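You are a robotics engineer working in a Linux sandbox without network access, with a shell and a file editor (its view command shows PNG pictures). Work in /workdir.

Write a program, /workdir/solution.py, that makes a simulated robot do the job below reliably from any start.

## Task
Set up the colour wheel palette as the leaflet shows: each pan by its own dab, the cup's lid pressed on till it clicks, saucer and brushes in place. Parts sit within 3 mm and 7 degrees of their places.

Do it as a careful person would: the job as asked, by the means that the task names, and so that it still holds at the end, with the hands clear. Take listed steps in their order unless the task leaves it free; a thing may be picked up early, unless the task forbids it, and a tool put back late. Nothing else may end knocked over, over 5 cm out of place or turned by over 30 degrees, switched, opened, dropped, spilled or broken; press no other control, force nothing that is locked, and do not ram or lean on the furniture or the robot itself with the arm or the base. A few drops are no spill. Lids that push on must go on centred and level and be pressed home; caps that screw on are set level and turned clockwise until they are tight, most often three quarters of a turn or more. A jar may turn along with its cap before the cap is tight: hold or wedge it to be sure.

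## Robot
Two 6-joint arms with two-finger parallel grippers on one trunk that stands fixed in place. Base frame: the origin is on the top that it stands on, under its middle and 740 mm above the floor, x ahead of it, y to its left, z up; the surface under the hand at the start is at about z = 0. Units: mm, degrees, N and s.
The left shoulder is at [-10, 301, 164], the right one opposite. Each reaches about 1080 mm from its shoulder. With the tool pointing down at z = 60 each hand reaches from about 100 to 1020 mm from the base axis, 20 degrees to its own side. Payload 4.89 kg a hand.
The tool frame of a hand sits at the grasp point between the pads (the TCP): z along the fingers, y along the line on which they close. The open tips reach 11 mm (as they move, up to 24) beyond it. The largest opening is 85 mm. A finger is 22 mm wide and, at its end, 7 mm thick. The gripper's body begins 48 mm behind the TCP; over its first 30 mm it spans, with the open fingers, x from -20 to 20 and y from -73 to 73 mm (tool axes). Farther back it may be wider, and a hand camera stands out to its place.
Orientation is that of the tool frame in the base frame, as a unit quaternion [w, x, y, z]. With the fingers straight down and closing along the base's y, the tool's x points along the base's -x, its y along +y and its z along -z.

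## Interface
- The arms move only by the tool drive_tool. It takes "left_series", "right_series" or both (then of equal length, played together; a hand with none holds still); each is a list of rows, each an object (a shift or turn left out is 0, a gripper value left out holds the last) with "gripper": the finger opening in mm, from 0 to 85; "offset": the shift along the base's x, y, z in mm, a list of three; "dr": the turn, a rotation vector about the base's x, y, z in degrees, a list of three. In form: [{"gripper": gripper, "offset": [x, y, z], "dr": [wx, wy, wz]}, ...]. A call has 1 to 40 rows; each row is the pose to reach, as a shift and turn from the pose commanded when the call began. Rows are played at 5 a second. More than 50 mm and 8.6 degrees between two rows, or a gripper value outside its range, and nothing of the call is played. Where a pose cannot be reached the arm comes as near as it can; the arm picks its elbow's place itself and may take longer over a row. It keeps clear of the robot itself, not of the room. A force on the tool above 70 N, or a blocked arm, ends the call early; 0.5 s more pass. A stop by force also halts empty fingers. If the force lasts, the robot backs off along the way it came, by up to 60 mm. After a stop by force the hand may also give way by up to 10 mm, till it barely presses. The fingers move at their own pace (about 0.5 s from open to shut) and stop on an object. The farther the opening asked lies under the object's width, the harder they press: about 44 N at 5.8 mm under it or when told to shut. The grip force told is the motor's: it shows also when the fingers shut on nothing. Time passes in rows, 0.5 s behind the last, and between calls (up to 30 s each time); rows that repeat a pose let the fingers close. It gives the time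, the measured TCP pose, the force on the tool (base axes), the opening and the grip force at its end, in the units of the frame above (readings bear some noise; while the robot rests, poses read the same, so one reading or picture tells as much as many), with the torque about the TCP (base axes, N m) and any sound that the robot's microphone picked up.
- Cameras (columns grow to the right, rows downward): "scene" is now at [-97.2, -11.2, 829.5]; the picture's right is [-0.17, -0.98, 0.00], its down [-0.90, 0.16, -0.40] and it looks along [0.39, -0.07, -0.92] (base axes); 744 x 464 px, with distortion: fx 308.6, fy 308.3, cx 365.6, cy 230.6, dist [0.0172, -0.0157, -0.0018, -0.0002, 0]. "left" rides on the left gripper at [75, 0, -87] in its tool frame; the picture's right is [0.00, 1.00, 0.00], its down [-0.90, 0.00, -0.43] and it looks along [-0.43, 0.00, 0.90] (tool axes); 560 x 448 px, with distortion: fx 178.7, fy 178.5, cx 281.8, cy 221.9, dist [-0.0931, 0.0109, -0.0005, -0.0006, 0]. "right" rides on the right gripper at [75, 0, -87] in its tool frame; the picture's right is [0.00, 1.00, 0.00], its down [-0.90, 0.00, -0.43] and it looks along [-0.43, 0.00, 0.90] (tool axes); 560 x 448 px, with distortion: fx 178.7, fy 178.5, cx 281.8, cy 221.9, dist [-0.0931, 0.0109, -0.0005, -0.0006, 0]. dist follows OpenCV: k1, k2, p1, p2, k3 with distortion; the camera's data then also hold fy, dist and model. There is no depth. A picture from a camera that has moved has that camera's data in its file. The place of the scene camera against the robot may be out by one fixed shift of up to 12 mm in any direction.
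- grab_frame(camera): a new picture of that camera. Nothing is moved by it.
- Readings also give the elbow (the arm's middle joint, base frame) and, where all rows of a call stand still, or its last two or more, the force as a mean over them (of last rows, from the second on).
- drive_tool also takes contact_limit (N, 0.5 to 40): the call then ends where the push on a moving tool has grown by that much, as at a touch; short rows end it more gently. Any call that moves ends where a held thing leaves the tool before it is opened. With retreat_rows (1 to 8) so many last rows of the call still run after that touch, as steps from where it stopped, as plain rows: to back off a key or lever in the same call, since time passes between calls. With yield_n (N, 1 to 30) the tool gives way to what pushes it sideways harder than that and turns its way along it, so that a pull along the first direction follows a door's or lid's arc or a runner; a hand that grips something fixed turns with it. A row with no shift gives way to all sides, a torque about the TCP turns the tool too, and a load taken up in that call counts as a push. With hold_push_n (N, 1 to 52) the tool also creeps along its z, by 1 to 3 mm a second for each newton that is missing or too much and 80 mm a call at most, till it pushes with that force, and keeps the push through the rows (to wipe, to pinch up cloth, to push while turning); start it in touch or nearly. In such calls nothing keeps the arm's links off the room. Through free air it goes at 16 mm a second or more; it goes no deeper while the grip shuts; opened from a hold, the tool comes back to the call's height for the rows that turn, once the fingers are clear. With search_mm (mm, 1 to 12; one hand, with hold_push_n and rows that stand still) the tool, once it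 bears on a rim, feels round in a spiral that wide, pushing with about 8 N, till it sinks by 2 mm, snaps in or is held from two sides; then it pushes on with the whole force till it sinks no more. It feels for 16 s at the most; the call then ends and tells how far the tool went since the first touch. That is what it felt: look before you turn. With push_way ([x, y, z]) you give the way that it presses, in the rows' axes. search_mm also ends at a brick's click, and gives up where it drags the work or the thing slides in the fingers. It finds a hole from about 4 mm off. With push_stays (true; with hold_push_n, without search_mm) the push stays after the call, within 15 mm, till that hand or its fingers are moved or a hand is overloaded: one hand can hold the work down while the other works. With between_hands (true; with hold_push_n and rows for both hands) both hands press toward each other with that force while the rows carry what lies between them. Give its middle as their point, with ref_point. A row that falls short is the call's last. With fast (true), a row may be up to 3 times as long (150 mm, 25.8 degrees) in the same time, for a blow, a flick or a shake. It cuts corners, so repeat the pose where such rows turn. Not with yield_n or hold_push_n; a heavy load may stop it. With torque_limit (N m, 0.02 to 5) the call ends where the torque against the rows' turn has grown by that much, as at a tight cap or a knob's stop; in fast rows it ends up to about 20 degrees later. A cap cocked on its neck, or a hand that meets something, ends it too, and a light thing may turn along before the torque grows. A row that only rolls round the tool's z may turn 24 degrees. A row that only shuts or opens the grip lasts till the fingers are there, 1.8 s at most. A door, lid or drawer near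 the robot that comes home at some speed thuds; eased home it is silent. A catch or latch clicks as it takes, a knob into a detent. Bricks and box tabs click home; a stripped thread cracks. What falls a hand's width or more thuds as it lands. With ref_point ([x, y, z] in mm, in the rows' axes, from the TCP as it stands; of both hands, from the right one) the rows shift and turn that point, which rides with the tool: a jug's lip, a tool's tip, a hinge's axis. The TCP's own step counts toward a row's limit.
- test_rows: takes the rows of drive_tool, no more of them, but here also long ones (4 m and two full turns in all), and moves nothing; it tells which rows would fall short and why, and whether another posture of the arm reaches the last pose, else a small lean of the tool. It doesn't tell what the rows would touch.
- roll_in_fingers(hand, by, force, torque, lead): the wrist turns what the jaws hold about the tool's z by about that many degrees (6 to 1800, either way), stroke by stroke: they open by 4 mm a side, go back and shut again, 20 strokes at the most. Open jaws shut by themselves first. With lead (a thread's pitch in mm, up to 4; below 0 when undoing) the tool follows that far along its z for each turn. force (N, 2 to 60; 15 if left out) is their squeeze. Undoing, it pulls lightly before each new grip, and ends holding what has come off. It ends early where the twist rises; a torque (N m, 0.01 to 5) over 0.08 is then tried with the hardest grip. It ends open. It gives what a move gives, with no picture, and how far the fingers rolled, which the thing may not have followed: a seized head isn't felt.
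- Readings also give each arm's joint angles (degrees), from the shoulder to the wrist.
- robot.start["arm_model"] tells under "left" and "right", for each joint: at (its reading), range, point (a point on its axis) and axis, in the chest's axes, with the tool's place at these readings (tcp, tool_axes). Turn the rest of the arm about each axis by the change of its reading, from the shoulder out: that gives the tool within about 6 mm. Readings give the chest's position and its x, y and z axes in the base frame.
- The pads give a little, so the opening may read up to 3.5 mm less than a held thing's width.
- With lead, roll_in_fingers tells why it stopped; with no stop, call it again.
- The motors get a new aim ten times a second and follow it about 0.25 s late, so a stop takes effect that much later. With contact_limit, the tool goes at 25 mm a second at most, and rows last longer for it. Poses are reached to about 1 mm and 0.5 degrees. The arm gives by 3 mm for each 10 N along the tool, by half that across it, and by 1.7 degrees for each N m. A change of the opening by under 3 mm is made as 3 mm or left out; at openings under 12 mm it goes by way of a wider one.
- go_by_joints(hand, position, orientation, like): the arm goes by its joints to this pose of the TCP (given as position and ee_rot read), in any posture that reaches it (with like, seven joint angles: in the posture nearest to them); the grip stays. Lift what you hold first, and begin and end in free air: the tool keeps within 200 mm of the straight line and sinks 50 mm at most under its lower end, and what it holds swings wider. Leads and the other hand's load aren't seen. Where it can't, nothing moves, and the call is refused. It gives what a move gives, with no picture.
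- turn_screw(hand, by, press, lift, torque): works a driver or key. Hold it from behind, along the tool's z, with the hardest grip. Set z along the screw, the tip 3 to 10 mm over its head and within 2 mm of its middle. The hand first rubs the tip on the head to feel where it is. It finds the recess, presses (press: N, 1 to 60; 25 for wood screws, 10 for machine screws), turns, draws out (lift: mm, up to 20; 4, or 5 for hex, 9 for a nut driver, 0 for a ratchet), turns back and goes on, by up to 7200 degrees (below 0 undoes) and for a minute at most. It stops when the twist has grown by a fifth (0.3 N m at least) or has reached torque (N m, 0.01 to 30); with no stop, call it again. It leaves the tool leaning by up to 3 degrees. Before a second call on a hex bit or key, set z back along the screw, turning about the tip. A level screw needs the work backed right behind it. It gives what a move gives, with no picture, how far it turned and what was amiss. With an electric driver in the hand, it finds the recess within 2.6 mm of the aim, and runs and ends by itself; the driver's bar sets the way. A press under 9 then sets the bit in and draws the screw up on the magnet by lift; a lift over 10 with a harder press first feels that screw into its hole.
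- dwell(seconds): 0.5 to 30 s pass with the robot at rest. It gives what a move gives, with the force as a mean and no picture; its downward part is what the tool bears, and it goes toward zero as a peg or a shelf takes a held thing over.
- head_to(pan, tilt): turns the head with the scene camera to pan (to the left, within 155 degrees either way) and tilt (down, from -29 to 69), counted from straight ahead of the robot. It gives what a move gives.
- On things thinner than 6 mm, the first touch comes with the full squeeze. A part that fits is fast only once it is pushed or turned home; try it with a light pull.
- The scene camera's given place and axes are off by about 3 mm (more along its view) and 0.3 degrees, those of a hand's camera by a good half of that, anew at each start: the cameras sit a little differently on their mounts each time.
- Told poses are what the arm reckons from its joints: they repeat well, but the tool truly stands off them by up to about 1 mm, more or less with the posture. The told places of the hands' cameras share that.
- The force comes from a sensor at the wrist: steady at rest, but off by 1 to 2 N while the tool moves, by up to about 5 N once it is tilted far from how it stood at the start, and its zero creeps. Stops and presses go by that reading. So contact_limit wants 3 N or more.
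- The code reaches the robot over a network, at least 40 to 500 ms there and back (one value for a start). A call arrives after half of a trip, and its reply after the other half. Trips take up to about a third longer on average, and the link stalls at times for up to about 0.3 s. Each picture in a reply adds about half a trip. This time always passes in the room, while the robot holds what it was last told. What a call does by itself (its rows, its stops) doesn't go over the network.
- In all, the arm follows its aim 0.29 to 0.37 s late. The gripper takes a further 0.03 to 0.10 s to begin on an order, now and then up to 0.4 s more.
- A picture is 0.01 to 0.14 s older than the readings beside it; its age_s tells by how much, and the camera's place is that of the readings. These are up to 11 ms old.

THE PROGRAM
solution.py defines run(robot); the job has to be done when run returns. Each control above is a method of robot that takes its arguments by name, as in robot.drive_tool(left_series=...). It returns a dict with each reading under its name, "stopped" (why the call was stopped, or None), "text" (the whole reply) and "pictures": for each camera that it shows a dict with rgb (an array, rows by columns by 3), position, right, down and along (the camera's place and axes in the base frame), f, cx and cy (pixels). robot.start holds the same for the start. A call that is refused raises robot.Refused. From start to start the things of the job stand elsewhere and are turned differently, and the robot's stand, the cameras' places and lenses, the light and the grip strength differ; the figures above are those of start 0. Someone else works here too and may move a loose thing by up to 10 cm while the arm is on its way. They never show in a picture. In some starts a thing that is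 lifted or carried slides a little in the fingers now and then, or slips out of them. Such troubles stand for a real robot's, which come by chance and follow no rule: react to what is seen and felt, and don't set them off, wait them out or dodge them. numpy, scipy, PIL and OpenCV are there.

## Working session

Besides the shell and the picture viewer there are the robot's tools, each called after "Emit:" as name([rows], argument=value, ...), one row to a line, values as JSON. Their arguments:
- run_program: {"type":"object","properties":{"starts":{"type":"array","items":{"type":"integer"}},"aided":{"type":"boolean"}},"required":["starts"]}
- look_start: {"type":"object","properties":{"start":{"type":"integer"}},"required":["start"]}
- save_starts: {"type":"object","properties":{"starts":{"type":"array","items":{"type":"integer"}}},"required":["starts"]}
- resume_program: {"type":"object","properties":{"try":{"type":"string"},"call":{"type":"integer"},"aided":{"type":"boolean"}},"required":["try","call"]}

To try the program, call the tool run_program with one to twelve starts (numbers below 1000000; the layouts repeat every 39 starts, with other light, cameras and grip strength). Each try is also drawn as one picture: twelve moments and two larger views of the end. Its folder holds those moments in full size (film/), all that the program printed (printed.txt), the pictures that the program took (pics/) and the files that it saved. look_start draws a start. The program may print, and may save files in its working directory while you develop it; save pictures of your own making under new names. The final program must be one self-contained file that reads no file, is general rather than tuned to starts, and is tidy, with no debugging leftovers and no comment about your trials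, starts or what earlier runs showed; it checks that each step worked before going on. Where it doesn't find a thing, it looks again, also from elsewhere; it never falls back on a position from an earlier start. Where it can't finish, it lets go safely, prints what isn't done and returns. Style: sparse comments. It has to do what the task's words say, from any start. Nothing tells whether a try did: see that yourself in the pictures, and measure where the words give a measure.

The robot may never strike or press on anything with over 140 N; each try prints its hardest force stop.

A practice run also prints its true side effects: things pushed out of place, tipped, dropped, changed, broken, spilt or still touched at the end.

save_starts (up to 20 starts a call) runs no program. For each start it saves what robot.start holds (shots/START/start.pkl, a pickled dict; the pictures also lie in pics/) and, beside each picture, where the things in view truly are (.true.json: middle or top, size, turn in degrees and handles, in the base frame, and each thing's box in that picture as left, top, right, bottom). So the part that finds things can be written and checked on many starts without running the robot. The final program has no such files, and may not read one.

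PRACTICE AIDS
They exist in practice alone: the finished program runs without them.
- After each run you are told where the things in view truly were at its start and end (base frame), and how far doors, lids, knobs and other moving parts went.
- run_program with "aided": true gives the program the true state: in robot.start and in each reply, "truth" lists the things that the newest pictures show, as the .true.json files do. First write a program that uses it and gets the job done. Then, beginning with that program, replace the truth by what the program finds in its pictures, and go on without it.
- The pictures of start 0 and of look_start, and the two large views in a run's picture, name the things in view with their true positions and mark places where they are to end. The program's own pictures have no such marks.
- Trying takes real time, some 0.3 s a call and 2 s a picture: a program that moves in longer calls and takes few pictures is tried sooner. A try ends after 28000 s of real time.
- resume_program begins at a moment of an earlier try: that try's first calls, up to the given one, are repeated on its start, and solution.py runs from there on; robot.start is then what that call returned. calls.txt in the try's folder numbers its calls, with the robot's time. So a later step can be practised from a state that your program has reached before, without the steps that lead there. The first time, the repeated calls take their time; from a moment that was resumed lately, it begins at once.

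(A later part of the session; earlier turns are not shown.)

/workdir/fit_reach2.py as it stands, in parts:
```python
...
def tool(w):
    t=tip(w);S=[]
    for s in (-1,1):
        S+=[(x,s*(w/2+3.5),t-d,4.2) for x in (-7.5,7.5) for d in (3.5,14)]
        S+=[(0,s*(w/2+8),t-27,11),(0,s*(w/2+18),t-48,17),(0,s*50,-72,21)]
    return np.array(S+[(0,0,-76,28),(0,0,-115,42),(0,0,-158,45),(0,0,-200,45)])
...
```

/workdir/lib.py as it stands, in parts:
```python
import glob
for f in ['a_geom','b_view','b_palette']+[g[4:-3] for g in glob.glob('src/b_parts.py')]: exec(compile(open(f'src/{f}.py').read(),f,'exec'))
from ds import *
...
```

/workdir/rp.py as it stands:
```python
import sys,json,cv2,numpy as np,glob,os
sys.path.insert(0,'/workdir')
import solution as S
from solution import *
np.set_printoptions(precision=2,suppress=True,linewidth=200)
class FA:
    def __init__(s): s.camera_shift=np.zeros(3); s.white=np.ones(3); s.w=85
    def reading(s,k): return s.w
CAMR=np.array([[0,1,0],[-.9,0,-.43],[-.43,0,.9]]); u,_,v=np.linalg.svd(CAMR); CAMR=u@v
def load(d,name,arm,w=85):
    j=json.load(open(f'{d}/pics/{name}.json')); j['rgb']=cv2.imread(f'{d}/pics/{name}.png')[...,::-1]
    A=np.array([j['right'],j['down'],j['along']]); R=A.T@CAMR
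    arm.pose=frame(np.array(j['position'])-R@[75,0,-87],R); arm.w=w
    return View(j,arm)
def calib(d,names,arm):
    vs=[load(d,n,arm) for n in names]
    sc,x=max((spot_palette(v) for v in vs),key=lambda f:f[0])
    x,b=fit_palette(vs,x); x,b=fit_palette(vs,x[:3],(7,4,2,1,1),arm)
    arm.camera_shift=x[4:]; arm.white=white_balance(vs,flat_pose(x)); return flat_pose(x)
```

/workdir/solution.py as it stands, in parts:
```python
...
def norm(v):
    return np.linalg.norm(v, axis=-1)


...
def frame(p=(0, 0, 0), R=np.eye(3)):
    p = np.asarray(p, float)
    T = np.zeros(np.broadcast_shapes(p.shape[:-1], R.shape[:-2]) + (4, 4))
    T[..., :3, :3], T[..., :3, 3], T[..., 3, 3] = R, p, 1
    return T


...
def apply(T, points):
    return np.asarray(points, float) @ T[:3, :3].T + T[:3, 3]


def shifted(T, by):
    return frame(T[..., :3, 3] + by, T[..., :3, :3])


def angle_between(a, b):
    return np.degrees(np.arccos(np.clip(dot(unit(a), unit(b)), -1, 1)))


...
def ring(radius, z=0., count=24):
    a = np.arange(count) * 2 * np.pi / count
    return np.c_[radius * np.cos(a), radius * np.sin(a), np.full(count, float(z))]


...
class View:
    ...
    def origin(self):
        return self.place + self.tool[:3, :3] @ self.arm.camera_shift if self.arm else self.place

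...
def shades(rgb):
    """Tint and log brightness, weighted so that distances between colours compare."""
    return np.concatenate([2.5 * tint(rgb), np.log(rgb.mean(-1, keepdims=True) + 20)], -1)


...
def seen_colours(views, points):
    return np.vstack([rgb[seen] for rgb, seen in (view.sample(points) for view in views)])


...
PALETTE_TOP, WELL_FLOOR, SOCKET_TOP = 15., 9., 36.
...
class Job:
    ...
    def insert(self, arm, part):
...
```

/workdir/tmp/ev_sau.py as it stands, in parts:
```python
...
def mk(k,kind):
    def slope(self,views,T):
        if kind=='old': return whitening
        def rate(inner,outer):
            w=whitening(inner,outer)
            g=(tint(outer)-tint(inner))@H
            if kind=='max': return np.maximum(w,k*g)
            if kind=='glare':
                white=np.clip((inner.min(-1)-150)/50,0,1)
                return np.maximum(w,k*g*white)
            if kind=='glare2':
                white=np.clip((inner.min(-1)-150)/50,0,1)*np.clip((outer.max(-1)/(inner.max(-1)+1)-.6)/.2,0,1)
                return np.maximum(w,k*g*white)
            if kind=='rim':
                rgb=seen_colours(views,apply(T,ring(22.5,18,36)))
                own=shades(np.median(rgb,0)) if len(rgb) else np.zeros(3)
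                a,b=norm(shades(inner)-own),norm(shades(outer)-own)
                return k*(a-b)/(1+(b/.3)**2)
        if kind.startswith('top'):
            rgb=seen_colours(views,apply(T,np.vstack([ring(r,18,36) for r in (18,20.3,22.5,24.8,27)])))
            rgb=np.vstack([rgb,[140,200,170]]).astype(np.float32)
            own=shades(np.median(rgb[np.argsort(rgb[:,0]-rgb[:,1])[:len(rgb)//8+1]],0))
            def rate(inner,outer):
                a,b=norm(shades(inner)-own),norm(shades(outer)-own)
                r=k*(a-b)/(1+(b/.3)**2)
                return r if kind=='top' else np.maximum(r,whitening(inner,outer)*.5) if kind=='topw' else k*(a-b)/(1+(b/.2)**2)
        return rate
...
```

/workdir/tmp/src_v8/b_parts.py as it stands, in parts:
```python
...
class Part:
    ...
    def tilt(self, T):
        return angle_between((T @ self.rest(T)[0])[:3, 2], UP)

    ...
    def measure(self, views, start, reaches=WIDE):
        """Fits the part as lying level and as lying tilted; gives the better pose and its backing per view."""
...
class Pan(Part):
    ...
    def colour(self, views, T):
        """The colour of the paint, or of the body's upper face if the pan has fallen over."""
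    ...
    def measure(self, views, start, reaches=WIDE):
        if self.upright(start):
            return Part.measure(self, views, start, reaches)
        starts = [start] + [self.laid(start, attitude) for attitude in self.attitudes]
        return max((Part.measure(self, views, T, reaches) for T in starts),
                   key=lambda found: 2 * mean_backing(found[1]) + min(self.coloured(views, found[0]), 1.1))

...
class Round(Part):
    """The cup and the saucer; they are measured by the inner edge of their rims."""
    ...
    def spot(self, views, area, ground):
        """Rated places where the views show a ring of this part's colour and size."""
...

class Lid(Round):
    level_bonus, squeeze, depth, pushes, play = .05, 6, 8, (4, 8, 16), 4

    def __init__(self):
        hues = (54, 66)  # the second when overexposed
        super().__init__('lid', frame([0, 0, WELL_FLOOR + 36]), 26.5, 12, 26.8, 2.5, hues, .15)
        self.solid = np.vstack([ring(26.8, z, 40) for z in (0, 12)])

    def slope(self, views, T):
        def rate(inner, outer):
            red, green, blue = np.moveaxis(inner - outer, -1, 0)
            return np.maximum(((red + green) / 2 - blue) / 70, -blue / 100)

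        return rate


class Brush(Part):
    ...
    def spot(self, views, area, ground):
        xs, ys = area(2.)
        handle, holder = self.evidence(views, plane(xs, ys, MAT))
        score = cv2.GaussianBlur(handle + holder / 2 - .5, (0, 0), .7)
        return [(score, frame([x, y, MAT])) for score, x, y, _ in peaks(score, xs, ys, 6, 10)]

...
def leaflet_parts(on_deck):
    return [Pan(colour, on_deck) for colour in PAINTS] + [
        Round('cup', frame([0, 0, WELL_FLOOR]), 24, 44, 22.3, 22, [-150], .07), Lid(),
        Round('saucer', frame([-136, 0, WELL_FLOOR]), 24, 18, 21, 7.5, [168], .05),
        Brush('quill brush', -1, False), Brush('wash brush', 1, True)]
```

```bash
cd /workdir && cp src/b_parts.py tmp/b_parts_v9.py && python3 - <<'E'
s=open('src/b_parts.py').read()
s=s.replace('''class Lid(Round):''','''class Saucer(Round):
    def __init__(self):
        super().__init__('saucer', frame([-136, 0, WELL_FLOOR]), 24, 18, 21, 7.5, [168], .05)

    def slope(self, views, T):
        """Rates steps onto the rim's own colour, since the glaze inside may mirror the light."""
        rgb = seen_colours(views, apply(T, np.vstack([ring(r, self.size[2], 36) for r in np.linspace(18, 27, 5)])))
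        greenest = rgb[np.argsort(rgb[:, 0] - rgb[:, 1])[:len(rgb) // 8 + 1]]
        rim = shades(np.median(greenest, 0) if len(rgb) else np.ones(3))

        def rate(inner, outer):
            before, after = norm(shades(inner) - rim), norm(shades(outer) - rim)
            return (before - after) / (1 + (after / .2) ** 2)

        return rate


class Lid(Round):''')
s=s.replace('''        Round('cup', frame([0, 0, WELL_FLOOR]), 24, 44, 22.3, 22, [-150], .07), Lid(),
        Round('saucer', frame([-136, 0, WELL_FLOOR]), 24, 18, 21, 7.5, [168], .05),
''','''        Round('cup', frame([0, 0, WELL_FLOOR]), 24, 44, 22.3, 22, [-150], .07), Lid(), Saucer(),
''')
open('src/b_parts.py','w').write(s)
E
cat build.sh; ./build.sh; cp solution.py tmp/solution_v10.py; cp tmp/solution_v9.py solution.py
cat > tmp/ev_pick.py <<'E'
import sys,pickle; sys.path.insert(0,'/workdir'); sys.path.insert(0,'/workdir/tmp')
import os; os.environ['OMP_NUM_THREADS']='1'
from rp import *
import solution_v10 as N
from multiprocessing import Pool
cv2.setNumThreads(1)
def one(r):
    d,cal,pics=r
    arms={s:FA() for s in cal}
    for s in cal: arms[s].camera_shift,arms[s].white=cal[s]
    old=[p for p in leaflet_parts(lambda p:True) if p.name=='saucer'][0]; new=N.Saucer()
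    calls=[l.split() for l in open(d+'/calls.txt')]
    good=[]
    for f,x,last in pics:
        v=load(d,f,arms[f.split('_')[1]],60)
        if v.tool[2,3]>150: continue
        c=v.origin[:2]+v.axes[2,:2]*120
        reg=lambda step:[m+np.arange(-170,170,step) for m in c]
        fs=[(s,T) for s,T in old.spot([v],reg,4) if s>.55 and norm(T[:2,3]-last[:2])>175 and T[0,3]<450]
        if fs: good.append((f,v,fs[0][1]))
    rows=[]
    for a,b in zip(good,good[1:]):
        if a[1].arm is not b[1].arm or norm(a[2][:2,3]-b[2][:2,3])>12 or angle_between(a[1].origin-a[2][:3,3],b[1].origin-a[2][:3,3])<20: continue
        vs=[a[1],b[1]]; st=shifted(a[2],(b[2][:3,3]-a[2][:3,3])/2); res=[]
        for p in (old,new):
            T,bk=p.measure(vs,st); res.append([*T[:3,3],p.tilt(T),*bk])
        rows.append((d,a[0],b[0],np.array(res)))
    return rows
R=pickle.load(open('tmp/sau.pkl','rb'))
with Pool(2) as p: rows=sum(p.map(one,R,1),[])
A=np.array([r[3] for r in rows]); print(len(A))
for i in (0,1): print('back min/p5/p50',np.nanpercentile(A[:,i,4:],[0,5,50]))
for r in rows:
    o,n=r[3]
    print(r[0][-5:],r[1],r[2],'old',o[2:],'new',n[2:],'dxy %.1f'%norm(o[:2]-n[:2]),'*' if norm(o[:3]-n[:3])>1.5 or abs(o[3]-n[3])>4 else '')
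E
python3 tmp/ev_pick.py
```

```text
#!/bin/sh
cd /workdir/src; cat a_geom.py b_view.py b_palette.py b_parts.py c_arm.py d_job.py > ../solution.py
[ "$1" = dev ] && cat x_dev.py >> ../solution.py
python3 -m py_compile ../solution.py
77
back min/p5/p50 [0.45 0.5  0.66]
back min/p5/p50 [0.4  0.48 0.63]
11706 405_right 426_right old [5.46 0.12 0.6  0.63] new [5.92 2.15 0.62 0.61] dxy 0.7 
11706 432_right 435_right old [6.71 0.06 0.77 0.84] new [6.7  0.26 0.6  0.55] dxy 0.2 
11706 502_right 508_right old [6.04 0.12 0.57 0.58] new [6.49 0.05 0.58 0.44] dxy 0.2 
15602 495_right 500_right old [5.54 0.13 0.56 0.74] new [6.29 3.44 0.72 0.57] dxy 0.8 
15604 505_right 512_right old [6.43 0.05 0.53 0.79] new [6.31 0.1  0.68 0.58] dxy 0.3 
15608 433_right 531_right old [5.16 0.26 0.7  0.63] new [6.24 0.09 0.66 0.71] dxy 0.5 
15609 427_right 546_right old [ 5.41 11.98  0.87  0.81] new [ 4.76 15.57  0.6   0.67] dxy 1.2 
15609 546_right 551_right old [ 5.32 11.85  0.81  0.68] new [ 5.76 11.82  0.6   0.61] dxy 0.5 
15610 537_right 542_right old [5.58 0.13 0.53 0.72] new [6.06 0.19 0.79 0.61] dxy 0.2 
15612 452_right 524_right old [6.27 0.13 0.79 0.64] new [6.65 3.34 0.61 0.67] dxy 0.7 
15612 524_right 529_right old [6.23 0.19 0.64 0.73] new [6.7  0.15 0.65 0.62] dxy 0.3 
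15615 474_right 479_right old [5.98 0.1  0.53 0.77] new [4.58 0.17 0.68 0.67] dxy 0.5 
15618 499_right 565_right old [5.99 0.12 0.71 0.58] new [6.33 1.54 0.59 0.66] dxy 0.8 
15618 565_right 570_right old [4.56 4.72 0.63 0.63] new [5.44 0.13 0.64 0.53] dxy 0.3 *
15620 564_right 570_right old [5.81 0.24 0.54 0.7 ] new [6.46 0.07 0.72 0.52] dxy 0.2 
15621 495_right 501_right old [ 4.61 13.14  0.81  0.66] new [ 5.93 14.91  0.62  0.68] dxy 0.8 *
15621 505_right 531_right old [ 4.46 12.87  0.68  0.8 ] new [ 5.55 13.43  0.7   0.64] dxy 0.5 
15623 411_right 502_right old [ 4.81 11.38  0.65  0.78] new [4.06 9.02 0.65 0.63] dxy 0.7 
15623 502_right 507_right old [ 4.01 11.14  0.78  0.56] new [ 5.68 12.47  0.55  0.44] dxy 1.0 *
15624 500_right 505_right old [5.8  0.18 0.56 0.72] new [6.34 0.17 0.72 0.64] dxy 0.2 
15625 507_right 512_right old [5.29 6.45 0.46 0.71] new [5.28 0.08 0.72 0.57] dxy 0.9 *
15626 576_right 581_right old [6.07 0.23 0.65 0.69] new [6.81 0.08 0.66 0.55] dxy 0.2 
15628 539_right 544_right old [5.93 0.16 0.56 0.55] new [6.32 0.23 0.73 0.57] dxy 0.3 
15629 479_right 570_right old [ 5.08 11.94  0.81  0.64] new [ 4.68 17.19  0.6   0.62] dxy 1.5 *
15629 570_right 575_right old [ 4.98 11.41  0.61  0.65] new [ 6.03 12.24  0.55  0.55] dxy 1.2 *
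15630 557_right 562_right old [6.   0.03 0.58 0.69] new [7.05 0.16 0.72 0.57] dxy 0.2 
15634 544_right 549_right old [6.11 0.1  0.69 0.71] new [6.1  0.11 0.69 0.66] dxy 0.3 
15638 486_right 491_right old [5.76 0.08 0.5  0.6 ] new [5.66 0.12 0.71 0.6 ] dxy 0.2 
15632 418_right 504_right old [4.92 0.04 0.76 0.49] new [4.96 0.3  0.64 0.54] dxy 0.4 
15632 504_right 509_right old [5.09 0.09 0.49 0.69] new [6.11 0.12 0.5  0.62] dxy 0.3 
15637 550_right 559_right old [5.32 0.05 0.54 0.64] new [5.36 0.11 0.7  0.52] dxy 0.3 
19500 593_right 619_right old [5.79 0.13 0.5  0.73] new [5.58 0.16 0.64 0.5 ] dxy 0.2 
19501 392_right 498_right old [4.51 0.18 0.79 0.56] new [2.65 0.24 0.53 0.62] dxy 1.3 *
19501 498_right 503_right old [5.61 0.17 0.58 0.78] new [6.33 0.1  0.62 0.65] dxy 0.7 
19503 505_right 510_right old [5.79 4.39 0.59 0.72] new [5.41 7.23 0.67 0.49] dxy 1.5 *
19505 495_right 500_right old [6.01 0.05 0.55 0.72] new [7.37 0.14 0.61 0.5 ] dxy 0.6 
19506 431_left 458_left old [6.41 0.15 0.84 0.77] new [6.25 0.3  0.66 0.76] dxy 0.3 
19506 464_right 478_right old [5.64 0.12 0.68 0.79] new [6.12 0.12 0.67 0.64] dxy 0.6 
19506 484_right 558_right old [6.03 0.28 0.81 0.53] new [6.13 2.26 0.73 0.68] dxy 0.6 
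19506 558_right 563_right old [5.46 5.86 0.58 0.7 ] new [5.72 0.03 0.59 0.61] dxy 0.8 *
19507 523_right 528_right old [5.27 6.73 0.49 0.67] new [5.55 0.07 0.68 0.61] dxy 1.0 *
19511 513_right 521_right old [5.82 0.06 0.51 0.65] new [5.29 0.26 0.63 0.48] dxy 0.6 
19514 526_right 531_right old [5.99 0.19 0.49 0.66] new [6.84 4.61 0.77 0.54] dxy 0.9 *
19531 467_right 508_right old [5.41 2.42 0.81 0.74] new [5.71 0.3  0.63 0.65] dxy 0.4 
19531 616_right 621_right old [5.24 0.04 0.59 0.76] new [5.76 0.15 0.7  0.57] dxy 0.2 
19533 516_right 521_right old [5.83 0.19 0.5  0.72] new [6.15 0.24 0.82 0.56] dxy 0.0 
19536 419_right 540_right old [4.96 0.15 0.7  0.46] new [5.46 3.58 0.74 0.7 ] dxy 1.0 
19536 540_right 545_right old [5.44 0.34 0.53 0.75] new [6.28 0.14 0.73 0.59] dxy 0.2 
23402 496_right 501_right old [5.43 0.14 0.52 0.56] new [6.62 5.67 0.67 0.51] dxy 1.2 *
23404 549_right 554_right old [5.97 0.08 0.5  0.69] new [5.96 3.83 0.65 0.65] dxy 1.2 
23409 475_right 591_right old [ 4.59 13.06  0.65  0.74] new [ 5.29 13.94  0.82  0.63] dxy 0.4 
23409 591_right 594_right old [ 5.   12.32  0.78  0.71] new [ 4.71 17.46  0.55  0.65] dxy 1.5 *
23409 594_right 598_right old [ 5.07 11.29  0.73  0.74] new [ 5.9  14.58  0.61  0.58] dxy 1.1 
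23412 423_right 497_right old [4.92 0.05 0.7  0.54] new [5.37 0.29 0.53 0.64] dxy 0.5 
23412 497_right 502_right old [5.3  0.16 0.56 0.71] new [6.17 0.11 0.6  0.52] dxy 0.4 
23413 606_right 612_right old [5.46 0.07 0.67 0.61] new [6.25 0.22 0.56 0.57] dxy 0.4 
23417 522_right 531_right old [5.29 4.18 0.52 0.64] new [5.48 0.25 0.74 0.75] dxy 0.6 
23418 633_right 638_right old [5.74 0.24 0.58 0.62] new [7.06 0.08 0.65 0.55] dxy 0.6 
23419 541_right 636_right old [5.81 0.01 0.85 0.62] new [4.88 0.15 0.63 0.68] dxy 0.8 
23419 636_right 641_right old [6.29 4.55 0.58 0.71] new [6.55 0.19 0.62 0.4 ] dxy 0.8 *
23422 525_right 530_right old [5.34 0.06 0.78 0.72] new [6.25 0.14 0.63 0.5 ] dxy 0.3 
23435 564_right 569_right old [5.52 0.17 0.53 0.85] new [5.72 0.18 0.68 0.62] dxy 0.3 
23437 527_right 533_right old [5.91 0.13 0.59 0.73] new [6.79 0.19 0.71 0.66] dxy 0.3 
27300 455_right 544_right old [6.13 0.13 0.76 0.51] new [6.22 0.27 0.7  0.73] dxy 0.2 
27300 544_right 550_right old [5.77 0.13 0.52 0.86] new [6.09 0.15 0.74 0.62] dxy 0.2 
27301 407_right 538_right old [4.01 0.14 0.84 0.71] new [4.73 0.12 0.6  0.71] dxy 0.4 
27301 538_right 543_right old [4.86 2.38 0.7  0.71] new [5.81 0.19 0.73 0.43] dxy 1.0 
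27303 561_right 566_right old [5.67 0.09 0.49 0.7 ] new [6.12 3.9  0.78 0.58] dxy 0.9 
27305 511_right 516_right old [5.68 0.07 0.53 0.74] new [6.68 3.9  0.7  0.48] dxy 0.9 
27306 450_left 477_left old [6.26 0.23 0.87 0.76] new [6.22 0.32 0.73 0.8 ] dxy 0.2 
27306 483_right 502_right old [5.95 0.2  0.73 0.52] new [5.56 1.92 0.64 0.65] dxy 0.6 
27308 518_right 524_right old [5.22 0.1  0.45 0.66] new [5.49 0.21 0.6  0.59] dxy 0.5 
27311 535_right 540_right old [5.75 0.22 0.64 0.67] new [6.42 0.27 0.73 0.42] dxy 0.2 
27320 554_right 559_right old [5.25 0.26 0.58 0.63] new [6.13 0.15 0.71 0.46] dxy 0.3 
27329 453_right 543_right old [ 4.53 12.15  0.75  0.58] new [ 4.1  16.83  0.63  0.54] dxy 1.6 *
27329 543_right 548_right old [4.1  9.42 0.57 0.62] new [ 5.04 12.63  0.59  0.45] dxy 1.0 
27333 516_right 523_right old [6.14 0.06 0.56 0.79] new [5.84 0.2  0.73 0.63] dxy 0.2 
```

```bash
cd /workdir && python3 - <<'E'
s=open('src/b_parts.py').read()
a=s.index("class Saucer(Round):"); b=s.index("class Lid(Round):")
s=s[:a]+'''class Saucer(Round):
    def __init__(self):
        super().__init__('saucer', frame([-136, 0, WELL_FLOOR]), 24, 18, 21, 7.5, [168], .05)

    def slope(self, views, T):
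        """Where the glaze inside mirrors the light, rates steps onto the rim's own colour."""
        rgb, inside = (seen_colours(views, apply(T, np.vstack([ring(r, self.size[2], 36) for r in radii])))
                       for radii in (np.linspace(18, 27, 5), (9, 15)))
        if not len(rgb):
            return whitening
        rim = np.median(rgb[np.argsort(rgb[:, 0] - rgb[:, 1])[:len(rgb) // 8 + 1]], 0)

        def rate(inner, outer):
            before, after = norm(shades(inner) - shades(rim)), norm(shades(outer) - shades(rim))
            return (before - after) / (1 + (after / .2) ** 2)

        return rate if (inside.min(1) > GL * rim.min()).sum() > 10 else whitening


'''+s[b:]
open('src/b_parts.py','w').write(s)
E
./build.sh; cp solution.py tmp/solution_v10.py; cp tmp/solution_v9.py solution.py
python3 - <<'E'
s=open('/workdir/tmp/ev_sau.py').read()
s=s.replace("cv2.setNumThreads(1)","cv2.setNumThreads(1)\nsys.path.insert(0,'/workdir/tmp')\nimport solution_v10 as N")
s=s.replace("        if kind=='old': return whitening\n","        if kind=='old': return whitening\n        if kind=='hy':\n            N.GL=k; return N.Saucer.slope(self,views,T)\n")
open('/workdir/tmp/ev_sau.py','w').write(s)
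E
for o in 0 5; do echo OFF $o; python3 tmp/ev_sau.py "[(0,'hy'),(.9,'hy'),(1.,'hy'),(1.1,'hy')]" $o; done
```

```text
OFF 0
near 98
(0, 'hy') bad 0 xy p50 0.83 p95 1.57 z mean 0.07 sd 0.83 tilt p95 3.9 back p5 0.48 p50 0.58
(0.9, 'hy') bad 1 xy p50 0.83 p95 1.65 z mean 0.07 sd 1.00 tilt p95 3.8 back p5 0.49 p50 0.61
(1.0, 'hy') bad 1 xy p50 0.81 p95 1.65 z mean 0.05 sd 0.99 tilt p95 3.9 back p5 0.49 p50 0.61
(1.1, 'hy') bad 2 xy p50 0.83 p95 1.74 z mean 0.02 sd 1.08 tilt p95 3.9 back p5 0.48 p50 0.63
far 120
(0, 'hy') bad 5 xy p50 0.83 p95 1.95 z mean -0.40 sd 1.43 tilt p95 6.8 back p5 0.53 p50 0.64
(0.9, 'hy') bad 4 xy p50 0.87 p95 1.95 z mean -0.42 sd 1.41 tilt p95 6.8 back p5 0.54 p50 0.65
(1.0, 'hy') bad 5 xy p50 0.81 p95 1.95 z mean -0.44 sd 1.90 tilt p95 6.4 back p5 0.54 p50 0.70
(1.1, 'hy') bad 5 xy p50 0.78 p95 1.93 z mean -0.48 sd 1.91 tilt p95 7.1 back p5 0.57 p50 0.71
OFF 5
near 98
(0, 'hy') bad 3 xy p50 0.82 p95 1.66 z mean 0.11 sd 0.83 tilt p95 3.7 back p5 0.48 p50 0.59
(0.9, 'hy') bad 4 xy p50 0.81 p95 1.68 z mean 0.09 sd 0.98 tilt p95 3.5 back p5 0.49 p50 0.61
(1.0, 'hy') bad 4 xy p50 0.80 p95 1.68 z mean 0.09 sd 0.97 tilt p95 3.5 back p5 0.49 p50 0.62
(1.1, 'hy') bad 5 xy p50 0.80 p95 1.85 z mean 0.02 sd 0.97 tilt p95 4.1 back p5 0.49 p50 0.63
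far 120
(0, 'hy') bad 10 xy p50 0.86 p95 2.73 z mean -0.13 sd 2.91 tilt p95 7.5 back p5 0.50 p50 0.64
(0.9, 'hy') bad 11 xy p50 0.89 p95 3.82 z mean -0.20 sd 2.81 tilt p95 8.3 back p5 0.44 p50 0.65
(1.0, 'hy') bad 12 xy p50 0.89 p95 4.17 z mean -0.32 sd 2.53 tilt p95 6.8 back p5 0.40 p50 0.68
(1.1, 'hy') bad 21 xy p50 0.89 p95 6.59 z mean 0.23 sd 3.40 tilt p95 16.9 back p5 0.33 p50 0.69
```

```bash
cd /workdir && sed -i 's/> GL \* rim.min()/> rim.min()/' src/b_parts.py && ./build.sh && cp solution.py tmp/solution_v10.py && python3 tmp/r324.py && cp tmp/solution_v9.py solution.py && python3 tmp/ev_pick.py | grep -e '\*' -e back; ./build.sh; md5sum solution.py tmp/solution_v10.py; awk 'length>120' solution.py | wc -l; diff tmp/solution_v9.py solution.py
```

```text
[-2.42 -0.8   2.55] [1.02 1.01 0.97] [-1.21  0.22  0.77] [1.03 1.02 0.96]
[594, 597] [283.21   7.7   -3.02] 0.53 off [ 0.66  0.19 -1.15] tilt 4.1 back [0.47 0.64] col 1.00 [1.0, 0.98]
[654, 657, 660] [282.82   8.    -3.12] 0.77 off [1.93 0.24 1.62] tilt 8.3 back [0.69 0.68 0.71] col 0.91 [0.65, 0.76, 0.92]
[664, 667] [282.89   8.41  -3.14] 0.65 off [0.91 0.11 0.23] tilt 0.1 back [0.56 0.65] col 0.79 [0.57, 1.0]
[674, 677] [284.12   9.15  -2.95] 0.55 off [-0.17 -0.5  -0.99] tilt 0.1 back [0.5  0.64] col 0.73 [0.68, 0.76]
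[674, 677, 680] [284.12   9.24  -2.93] 0.58 off [-0.08 -0.32 -1.19] tilt 0.1 back [0.49 0.65 0.33] col 0.81 [0.68, 0.76, 0.99]
[687, 690] [283.23   7.83  -3.08] 0.60 off [0.11 0.17 0.08] tilt 0.0 back [0.58 0.6 ] col 0.86 [0.72, 1.0]
[687, 690, 693] [283.08   7.82  -3.07] 0.61 off [ 0.41  0.21 -1.04] tilt 0.2 back [0.58 0.55 0.58] col 0.83 [0.72, 1.0, 0.75]
[699, 702] [284.06   9.24  -2.91] 0.57 off [-0.09 -0.54 -1.02] tilt 0.1 back [0.56 0.61] col 0.72 [0.69, 0.77]
[699, 702, 705] [284.04   9.2   -2.94] 0.58 off [-0.08 -0.41 -1.06] tilt 0.1 back [0.57 0.59 0.46] col 0.81 [0.69, 0.77, 0.99]
[709] [283.94   8.9   -3.16] 0.61 off [ 0.49 -0.46  0.29] tilt 0.0 back [0.64] col 1.00 [1.0]
[717, 720, 723] [284.06   8.9   -2.92] 0.69 off [1.79 0.27 0.42] tilt 6.8 back [0.75 0.65 0.62] col 0.86 [0.87, 0.68, 0.71]
back min/p5/p50 [0.45 0.5  0.66]
back min/p5/p50 [0.45 0.54 0.68]
15608 433_right 531_right old [5.16 0.26 0.7  0.63] new [6.68 0.06 0.64 0.6 ] dxy 0.8 *
15618 565_right 570_right old [4.56 4.72 0.63 0.63] new [5.44 0.13 0.64 0.53] dxy 0.3 *
15623 502_right 507_right old [ 4.01 11.14  0.78  0.56] new [ 5.38 12.29  0.64  0.61] dxy 0.7 *
15625 507_right 512_right old [5.29 6.45 0.46 0.71] new [5.28 0.08 0.72 0.57] dxy 0.9 *
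15629 479_right 570_right old [ 5.08 11.94  0.81  0.64] new [ 4.68 17.19  0.6   0.62] dxy 1.5 *
19501 392_right 498_right old [4.51 0.18 0.79 0.56] new [2.65 0.24 0.53 0.62] dxy 1.3 *
19506 558_right 563_right old [5.46 5.86 0.58 0.7 ] new [5.72 0.03 0.59 0.61] dxy 0.8 *
19507 523_right 528_right old [5.27 6.73 0.49 0.67] new [5.55 0.07 0.68 0.61] dxy 1.0 *
19514 526_right 531_right old [5.99 0.19 0.49 0.66] new [6.28 4.47 0.78 0.66] dxy 1.0 *
23402 496_right 501_right old [5.43 0.14 0.52 0.56] new [6.42 6.1  0.66 0.62] dxy 1.5 *
27329 453_right 543_right old [ 4.53 12.15  0.75  0.58] new [ 4.1  16.83  0.63  0.54] dxy 1.6 *
43c6ed75f61f12f2afa8d0a9cd547c25  solution.py
43c6ed75f61f12f2afa8d0a9cd547c25  tmp/solution_v10.py
0
775a776,794
> class Saucer(Round):
>     def __init__(self):
>         super().__init__('saucer', frame([-136, 0, WELL_FLOOR]), 24, 18, 21, 7.5, [168], .05)
> 
>     def slope(self, views, T):
>         """Where the glaze inside mirrors the light, rates steps onto the rim's own colour."""
>         rgb, inside = (seen_colours(views, apply(T, np.vstack([ring(r, self.size[2], 36) for r in radii])))
>                        for radii in (np.linspace(18, 27, 5), (9, 15)))
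>         if not len(rgb):
>             return whitening
>         rim = np.median(rgb[np.argsort(rgb[:, 0] - rgb[:, 1])[:len(rgb) // 8 + 1]], 0)
> 
>         def rate(inner, outer):
>             before, after = norm(shades(inner) - shades(rim)), norm(shades(outer) - shades(rim))
>             return (before - after) / (1 + (after / .2) ** 2)
> 
>         return rate if (inside.min(1) > rim.min()).sum() > 10 else whitening
> 
> 
899,900c918
<         Round('cup', frame([0, 0, WELL_FLOOR]), 24, 44, 22.3, 22, [-150], .07), Lid(),
<         Round('saucer', frame([-136, 0, WELL_FLOOR]), 24, 18, 21, 7.5, [168], .05),
---
>         Round('cup', frame([0, 0, WELL_FLOOR]), 24, 44, 22.3, 22, [-150], .07), Lid(), Saucer(),
```

Emit:
run_program(starts=[27324,19537], aided=false)

```text
start 27324: the program ran to its end; ended at 881 s after 591 calls; force stops 0; side effects: none; picture: runs/065_start27324/film.png
truly, at the start (base frame, mm): colour wheel palette middle [274.0, 8.0, 18.0], turned -5.0 degrees; blue paint pan middle [186.0, 385.0, 12.0], turned -39.0 degrees; orange paint pan middle [177.0, 293.0, 14.0], turned 65.0 degrees; black paint pan middle [171.0, 215.0, 12.0], turned 93.0 degrees; green paint pan middle [315.0, 397.0, 8.0], turned -177.0 degrees; pink paint pan middle [268.0, 279.0, 14.0], turned 79.0 degrees; grey paint pan middle [297.0, 220.0, 14.0], turned 176.0 degrees; red paint pan middle [237.0, -226.0, 14.0], turned -6.0 degrees; teal paint pan middle [214.0, -350.0, 14.0], turned -48.0 degrees; brown paint pan middle [228.0, -415.0, 14.0], turned -170.0 degrees; yellow paint pan middle [283.0, -205.0, 13.0], turned -59.0 degrees; purple paint pan middle [288.0, -299.0, 14.0], turned -44.0 degrees; beige paint pan middle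 [294.0, -402.0, 14.0], turned -168.0 degrees; wash brush middle [373.0, -315.0, 76.0], turned -82.0 degrees; quill brush middle [383.0, -376.0, 76.0], turned -82.0 degrees; water cup middle [394.0, 221.0, 28.0], turned -37.0 degrees
truly, at the end (base frame, mm): colour wheel palette middle [272.0, 7.0, 18.0], turned -4.0 degrees; blue paint pan middle [315.0, -59.0, 17.0], turned 116.0 degrees; orange paint pan middle [325.0, 65.0, 17.0], turned -124.0 degrees; black paint pan middle [225.0, 47.0, 17.0], turned 146.0 degrees; green paint pan middle [243.0, -53.0, 17.0], turned 57.0 degrees; pink paint pan middle [356.0, 0.0, 17.0], turned -4.0 degrees; grey paint pan middle [253.0, 70.0, 17.0], turned 116.0 degrees; red paint pan middle [349.0, 37.0, 17.0], turned 26.0 degrees; teal paint pan middle [278.0, -66.0, 17.0], turned -94.0 degrees; brown paint pan middle [212.0, 11.0, 17.0], turned 175.0 degrees; yellow paint pan middle [289.0, 77.0, 17.0], turned -94.0 degrees; purple paint pan middle [343.0, -35.0, 17.0], turned -34.0 degrees; beige paint pan middle [219.0, -26.0, 17.0], turned -154.0 degrees; wash brush middle [409.0, 30.0, 79.0], turned -84.0 degrees; quill brush middle [405.0, -37.0, 79.0], turned -86.0 degrees; water cup middle [284.0, 6.0, 31.0], turned -62.0 degrees
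blue pan: it is not where it was
black pan: it is not where it was
saucer: it is not where it was
Everything is in its place.

start 19537: the program ran to its end; ended at 926 s after 642 calls; force stops 0; side effects: none; picture: runs/065_start19537/film.png
truly, at the start (base frame, mm): colour wheel palette middle [235.0, -29.0, 18.0], turned -2.0 degrees; blue paint pan middle [198.0, 311.0, 14.0], turned 13.0 degrees; orange paint pan middle [205.0, 255.0, 14.0], turned 90.0 degrees; black paint pan middle [226.0, 178.0, 14.0], turned 24.0 degrees; green paint pan middle [207.0, 363.0, 12.0], turned -11.0 degrees; pink paint pan middle [281.0, 259.0, 14.0], turned 10.0 degrees; grey paint pan middle [296.0, 219.0, 14.0], turned 1.0 degrees; red paint pan middle [234.0, -207.0, 8.0], turned 178.0 degrees; teal paint pan middle [237.0, -302.0, 14.0], turned -98.0 degrees; brown paint pan middle [226.0, -399.0, 14.0], turned 50.0 degrees; yellow paint pan middle [294.0, -262.0, 14.0], turned -12.0 degrees; purple paint pan middle [296.0, -309.0, 14.0], turned -154.0 degrees; beige paint pan middle [285.0, -397.0, 14.0], turned 7.0 degrees; wash brush middle [363.0, -346.0, 76.0], turned -94.0 degrees; quill brush middle [359.0, -408.0, 76.0], turned -94.0 degrees; water cup middle [398.0, 220.0, 28.0], turned 82.0 degrees
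truly, at the end (base frame, mm): colour wheel palette middle [234.0, -29.0, 18.0], turned -2.0 degrees; blue paint pan middle [279.0, -93.0, 17.0], turned -62.0 degrees; orange paint pan middle [283.0, 31.0, 17.0], turned -122.0 degrees; black paint pan middle [184.0, 9.0, 17.0], turned -32.0 degrees; green paint pan middle [207.0, -91.0, 17.0], turned 58.0 degrees; pink paint pan middle [317.0, -32.0, 17.0], turned -2.0 degrees; grey paint pan middle [212.0, 34.0, 17.0], turned -62.0 degrees; red paint pan middle [309.0, 4.0, 17.0], turned -152.0 degrees; teal paint pan middle [244.0, -101.0, 17.0], turned -92.0 degrees; brown paint pan middle [174.0, -27.0, 17.0], turned -1.0 degrees; yellow paint pan middle [248.0, 42.0, 17.0], turned 88.0 degrees; purple paint pan middle [306.0, -67.0, 17.0], turned 148.0 degrees; beige paint pan middle [182.0, -64.0, 17.0], turned 28.0 degrees; wash brush middle [371.0, 0.0, 79.0], turned -98.0 degrees; quill brush middle [368.0, -67.0, 79.0], turned -96.0 degrees; water cup middle [245.0, -29.0, 31.0], turned 81.0 degrees
orange pan: the hand stopped short of the grip
black pan: it is not where it was
Everything is in its place.
```

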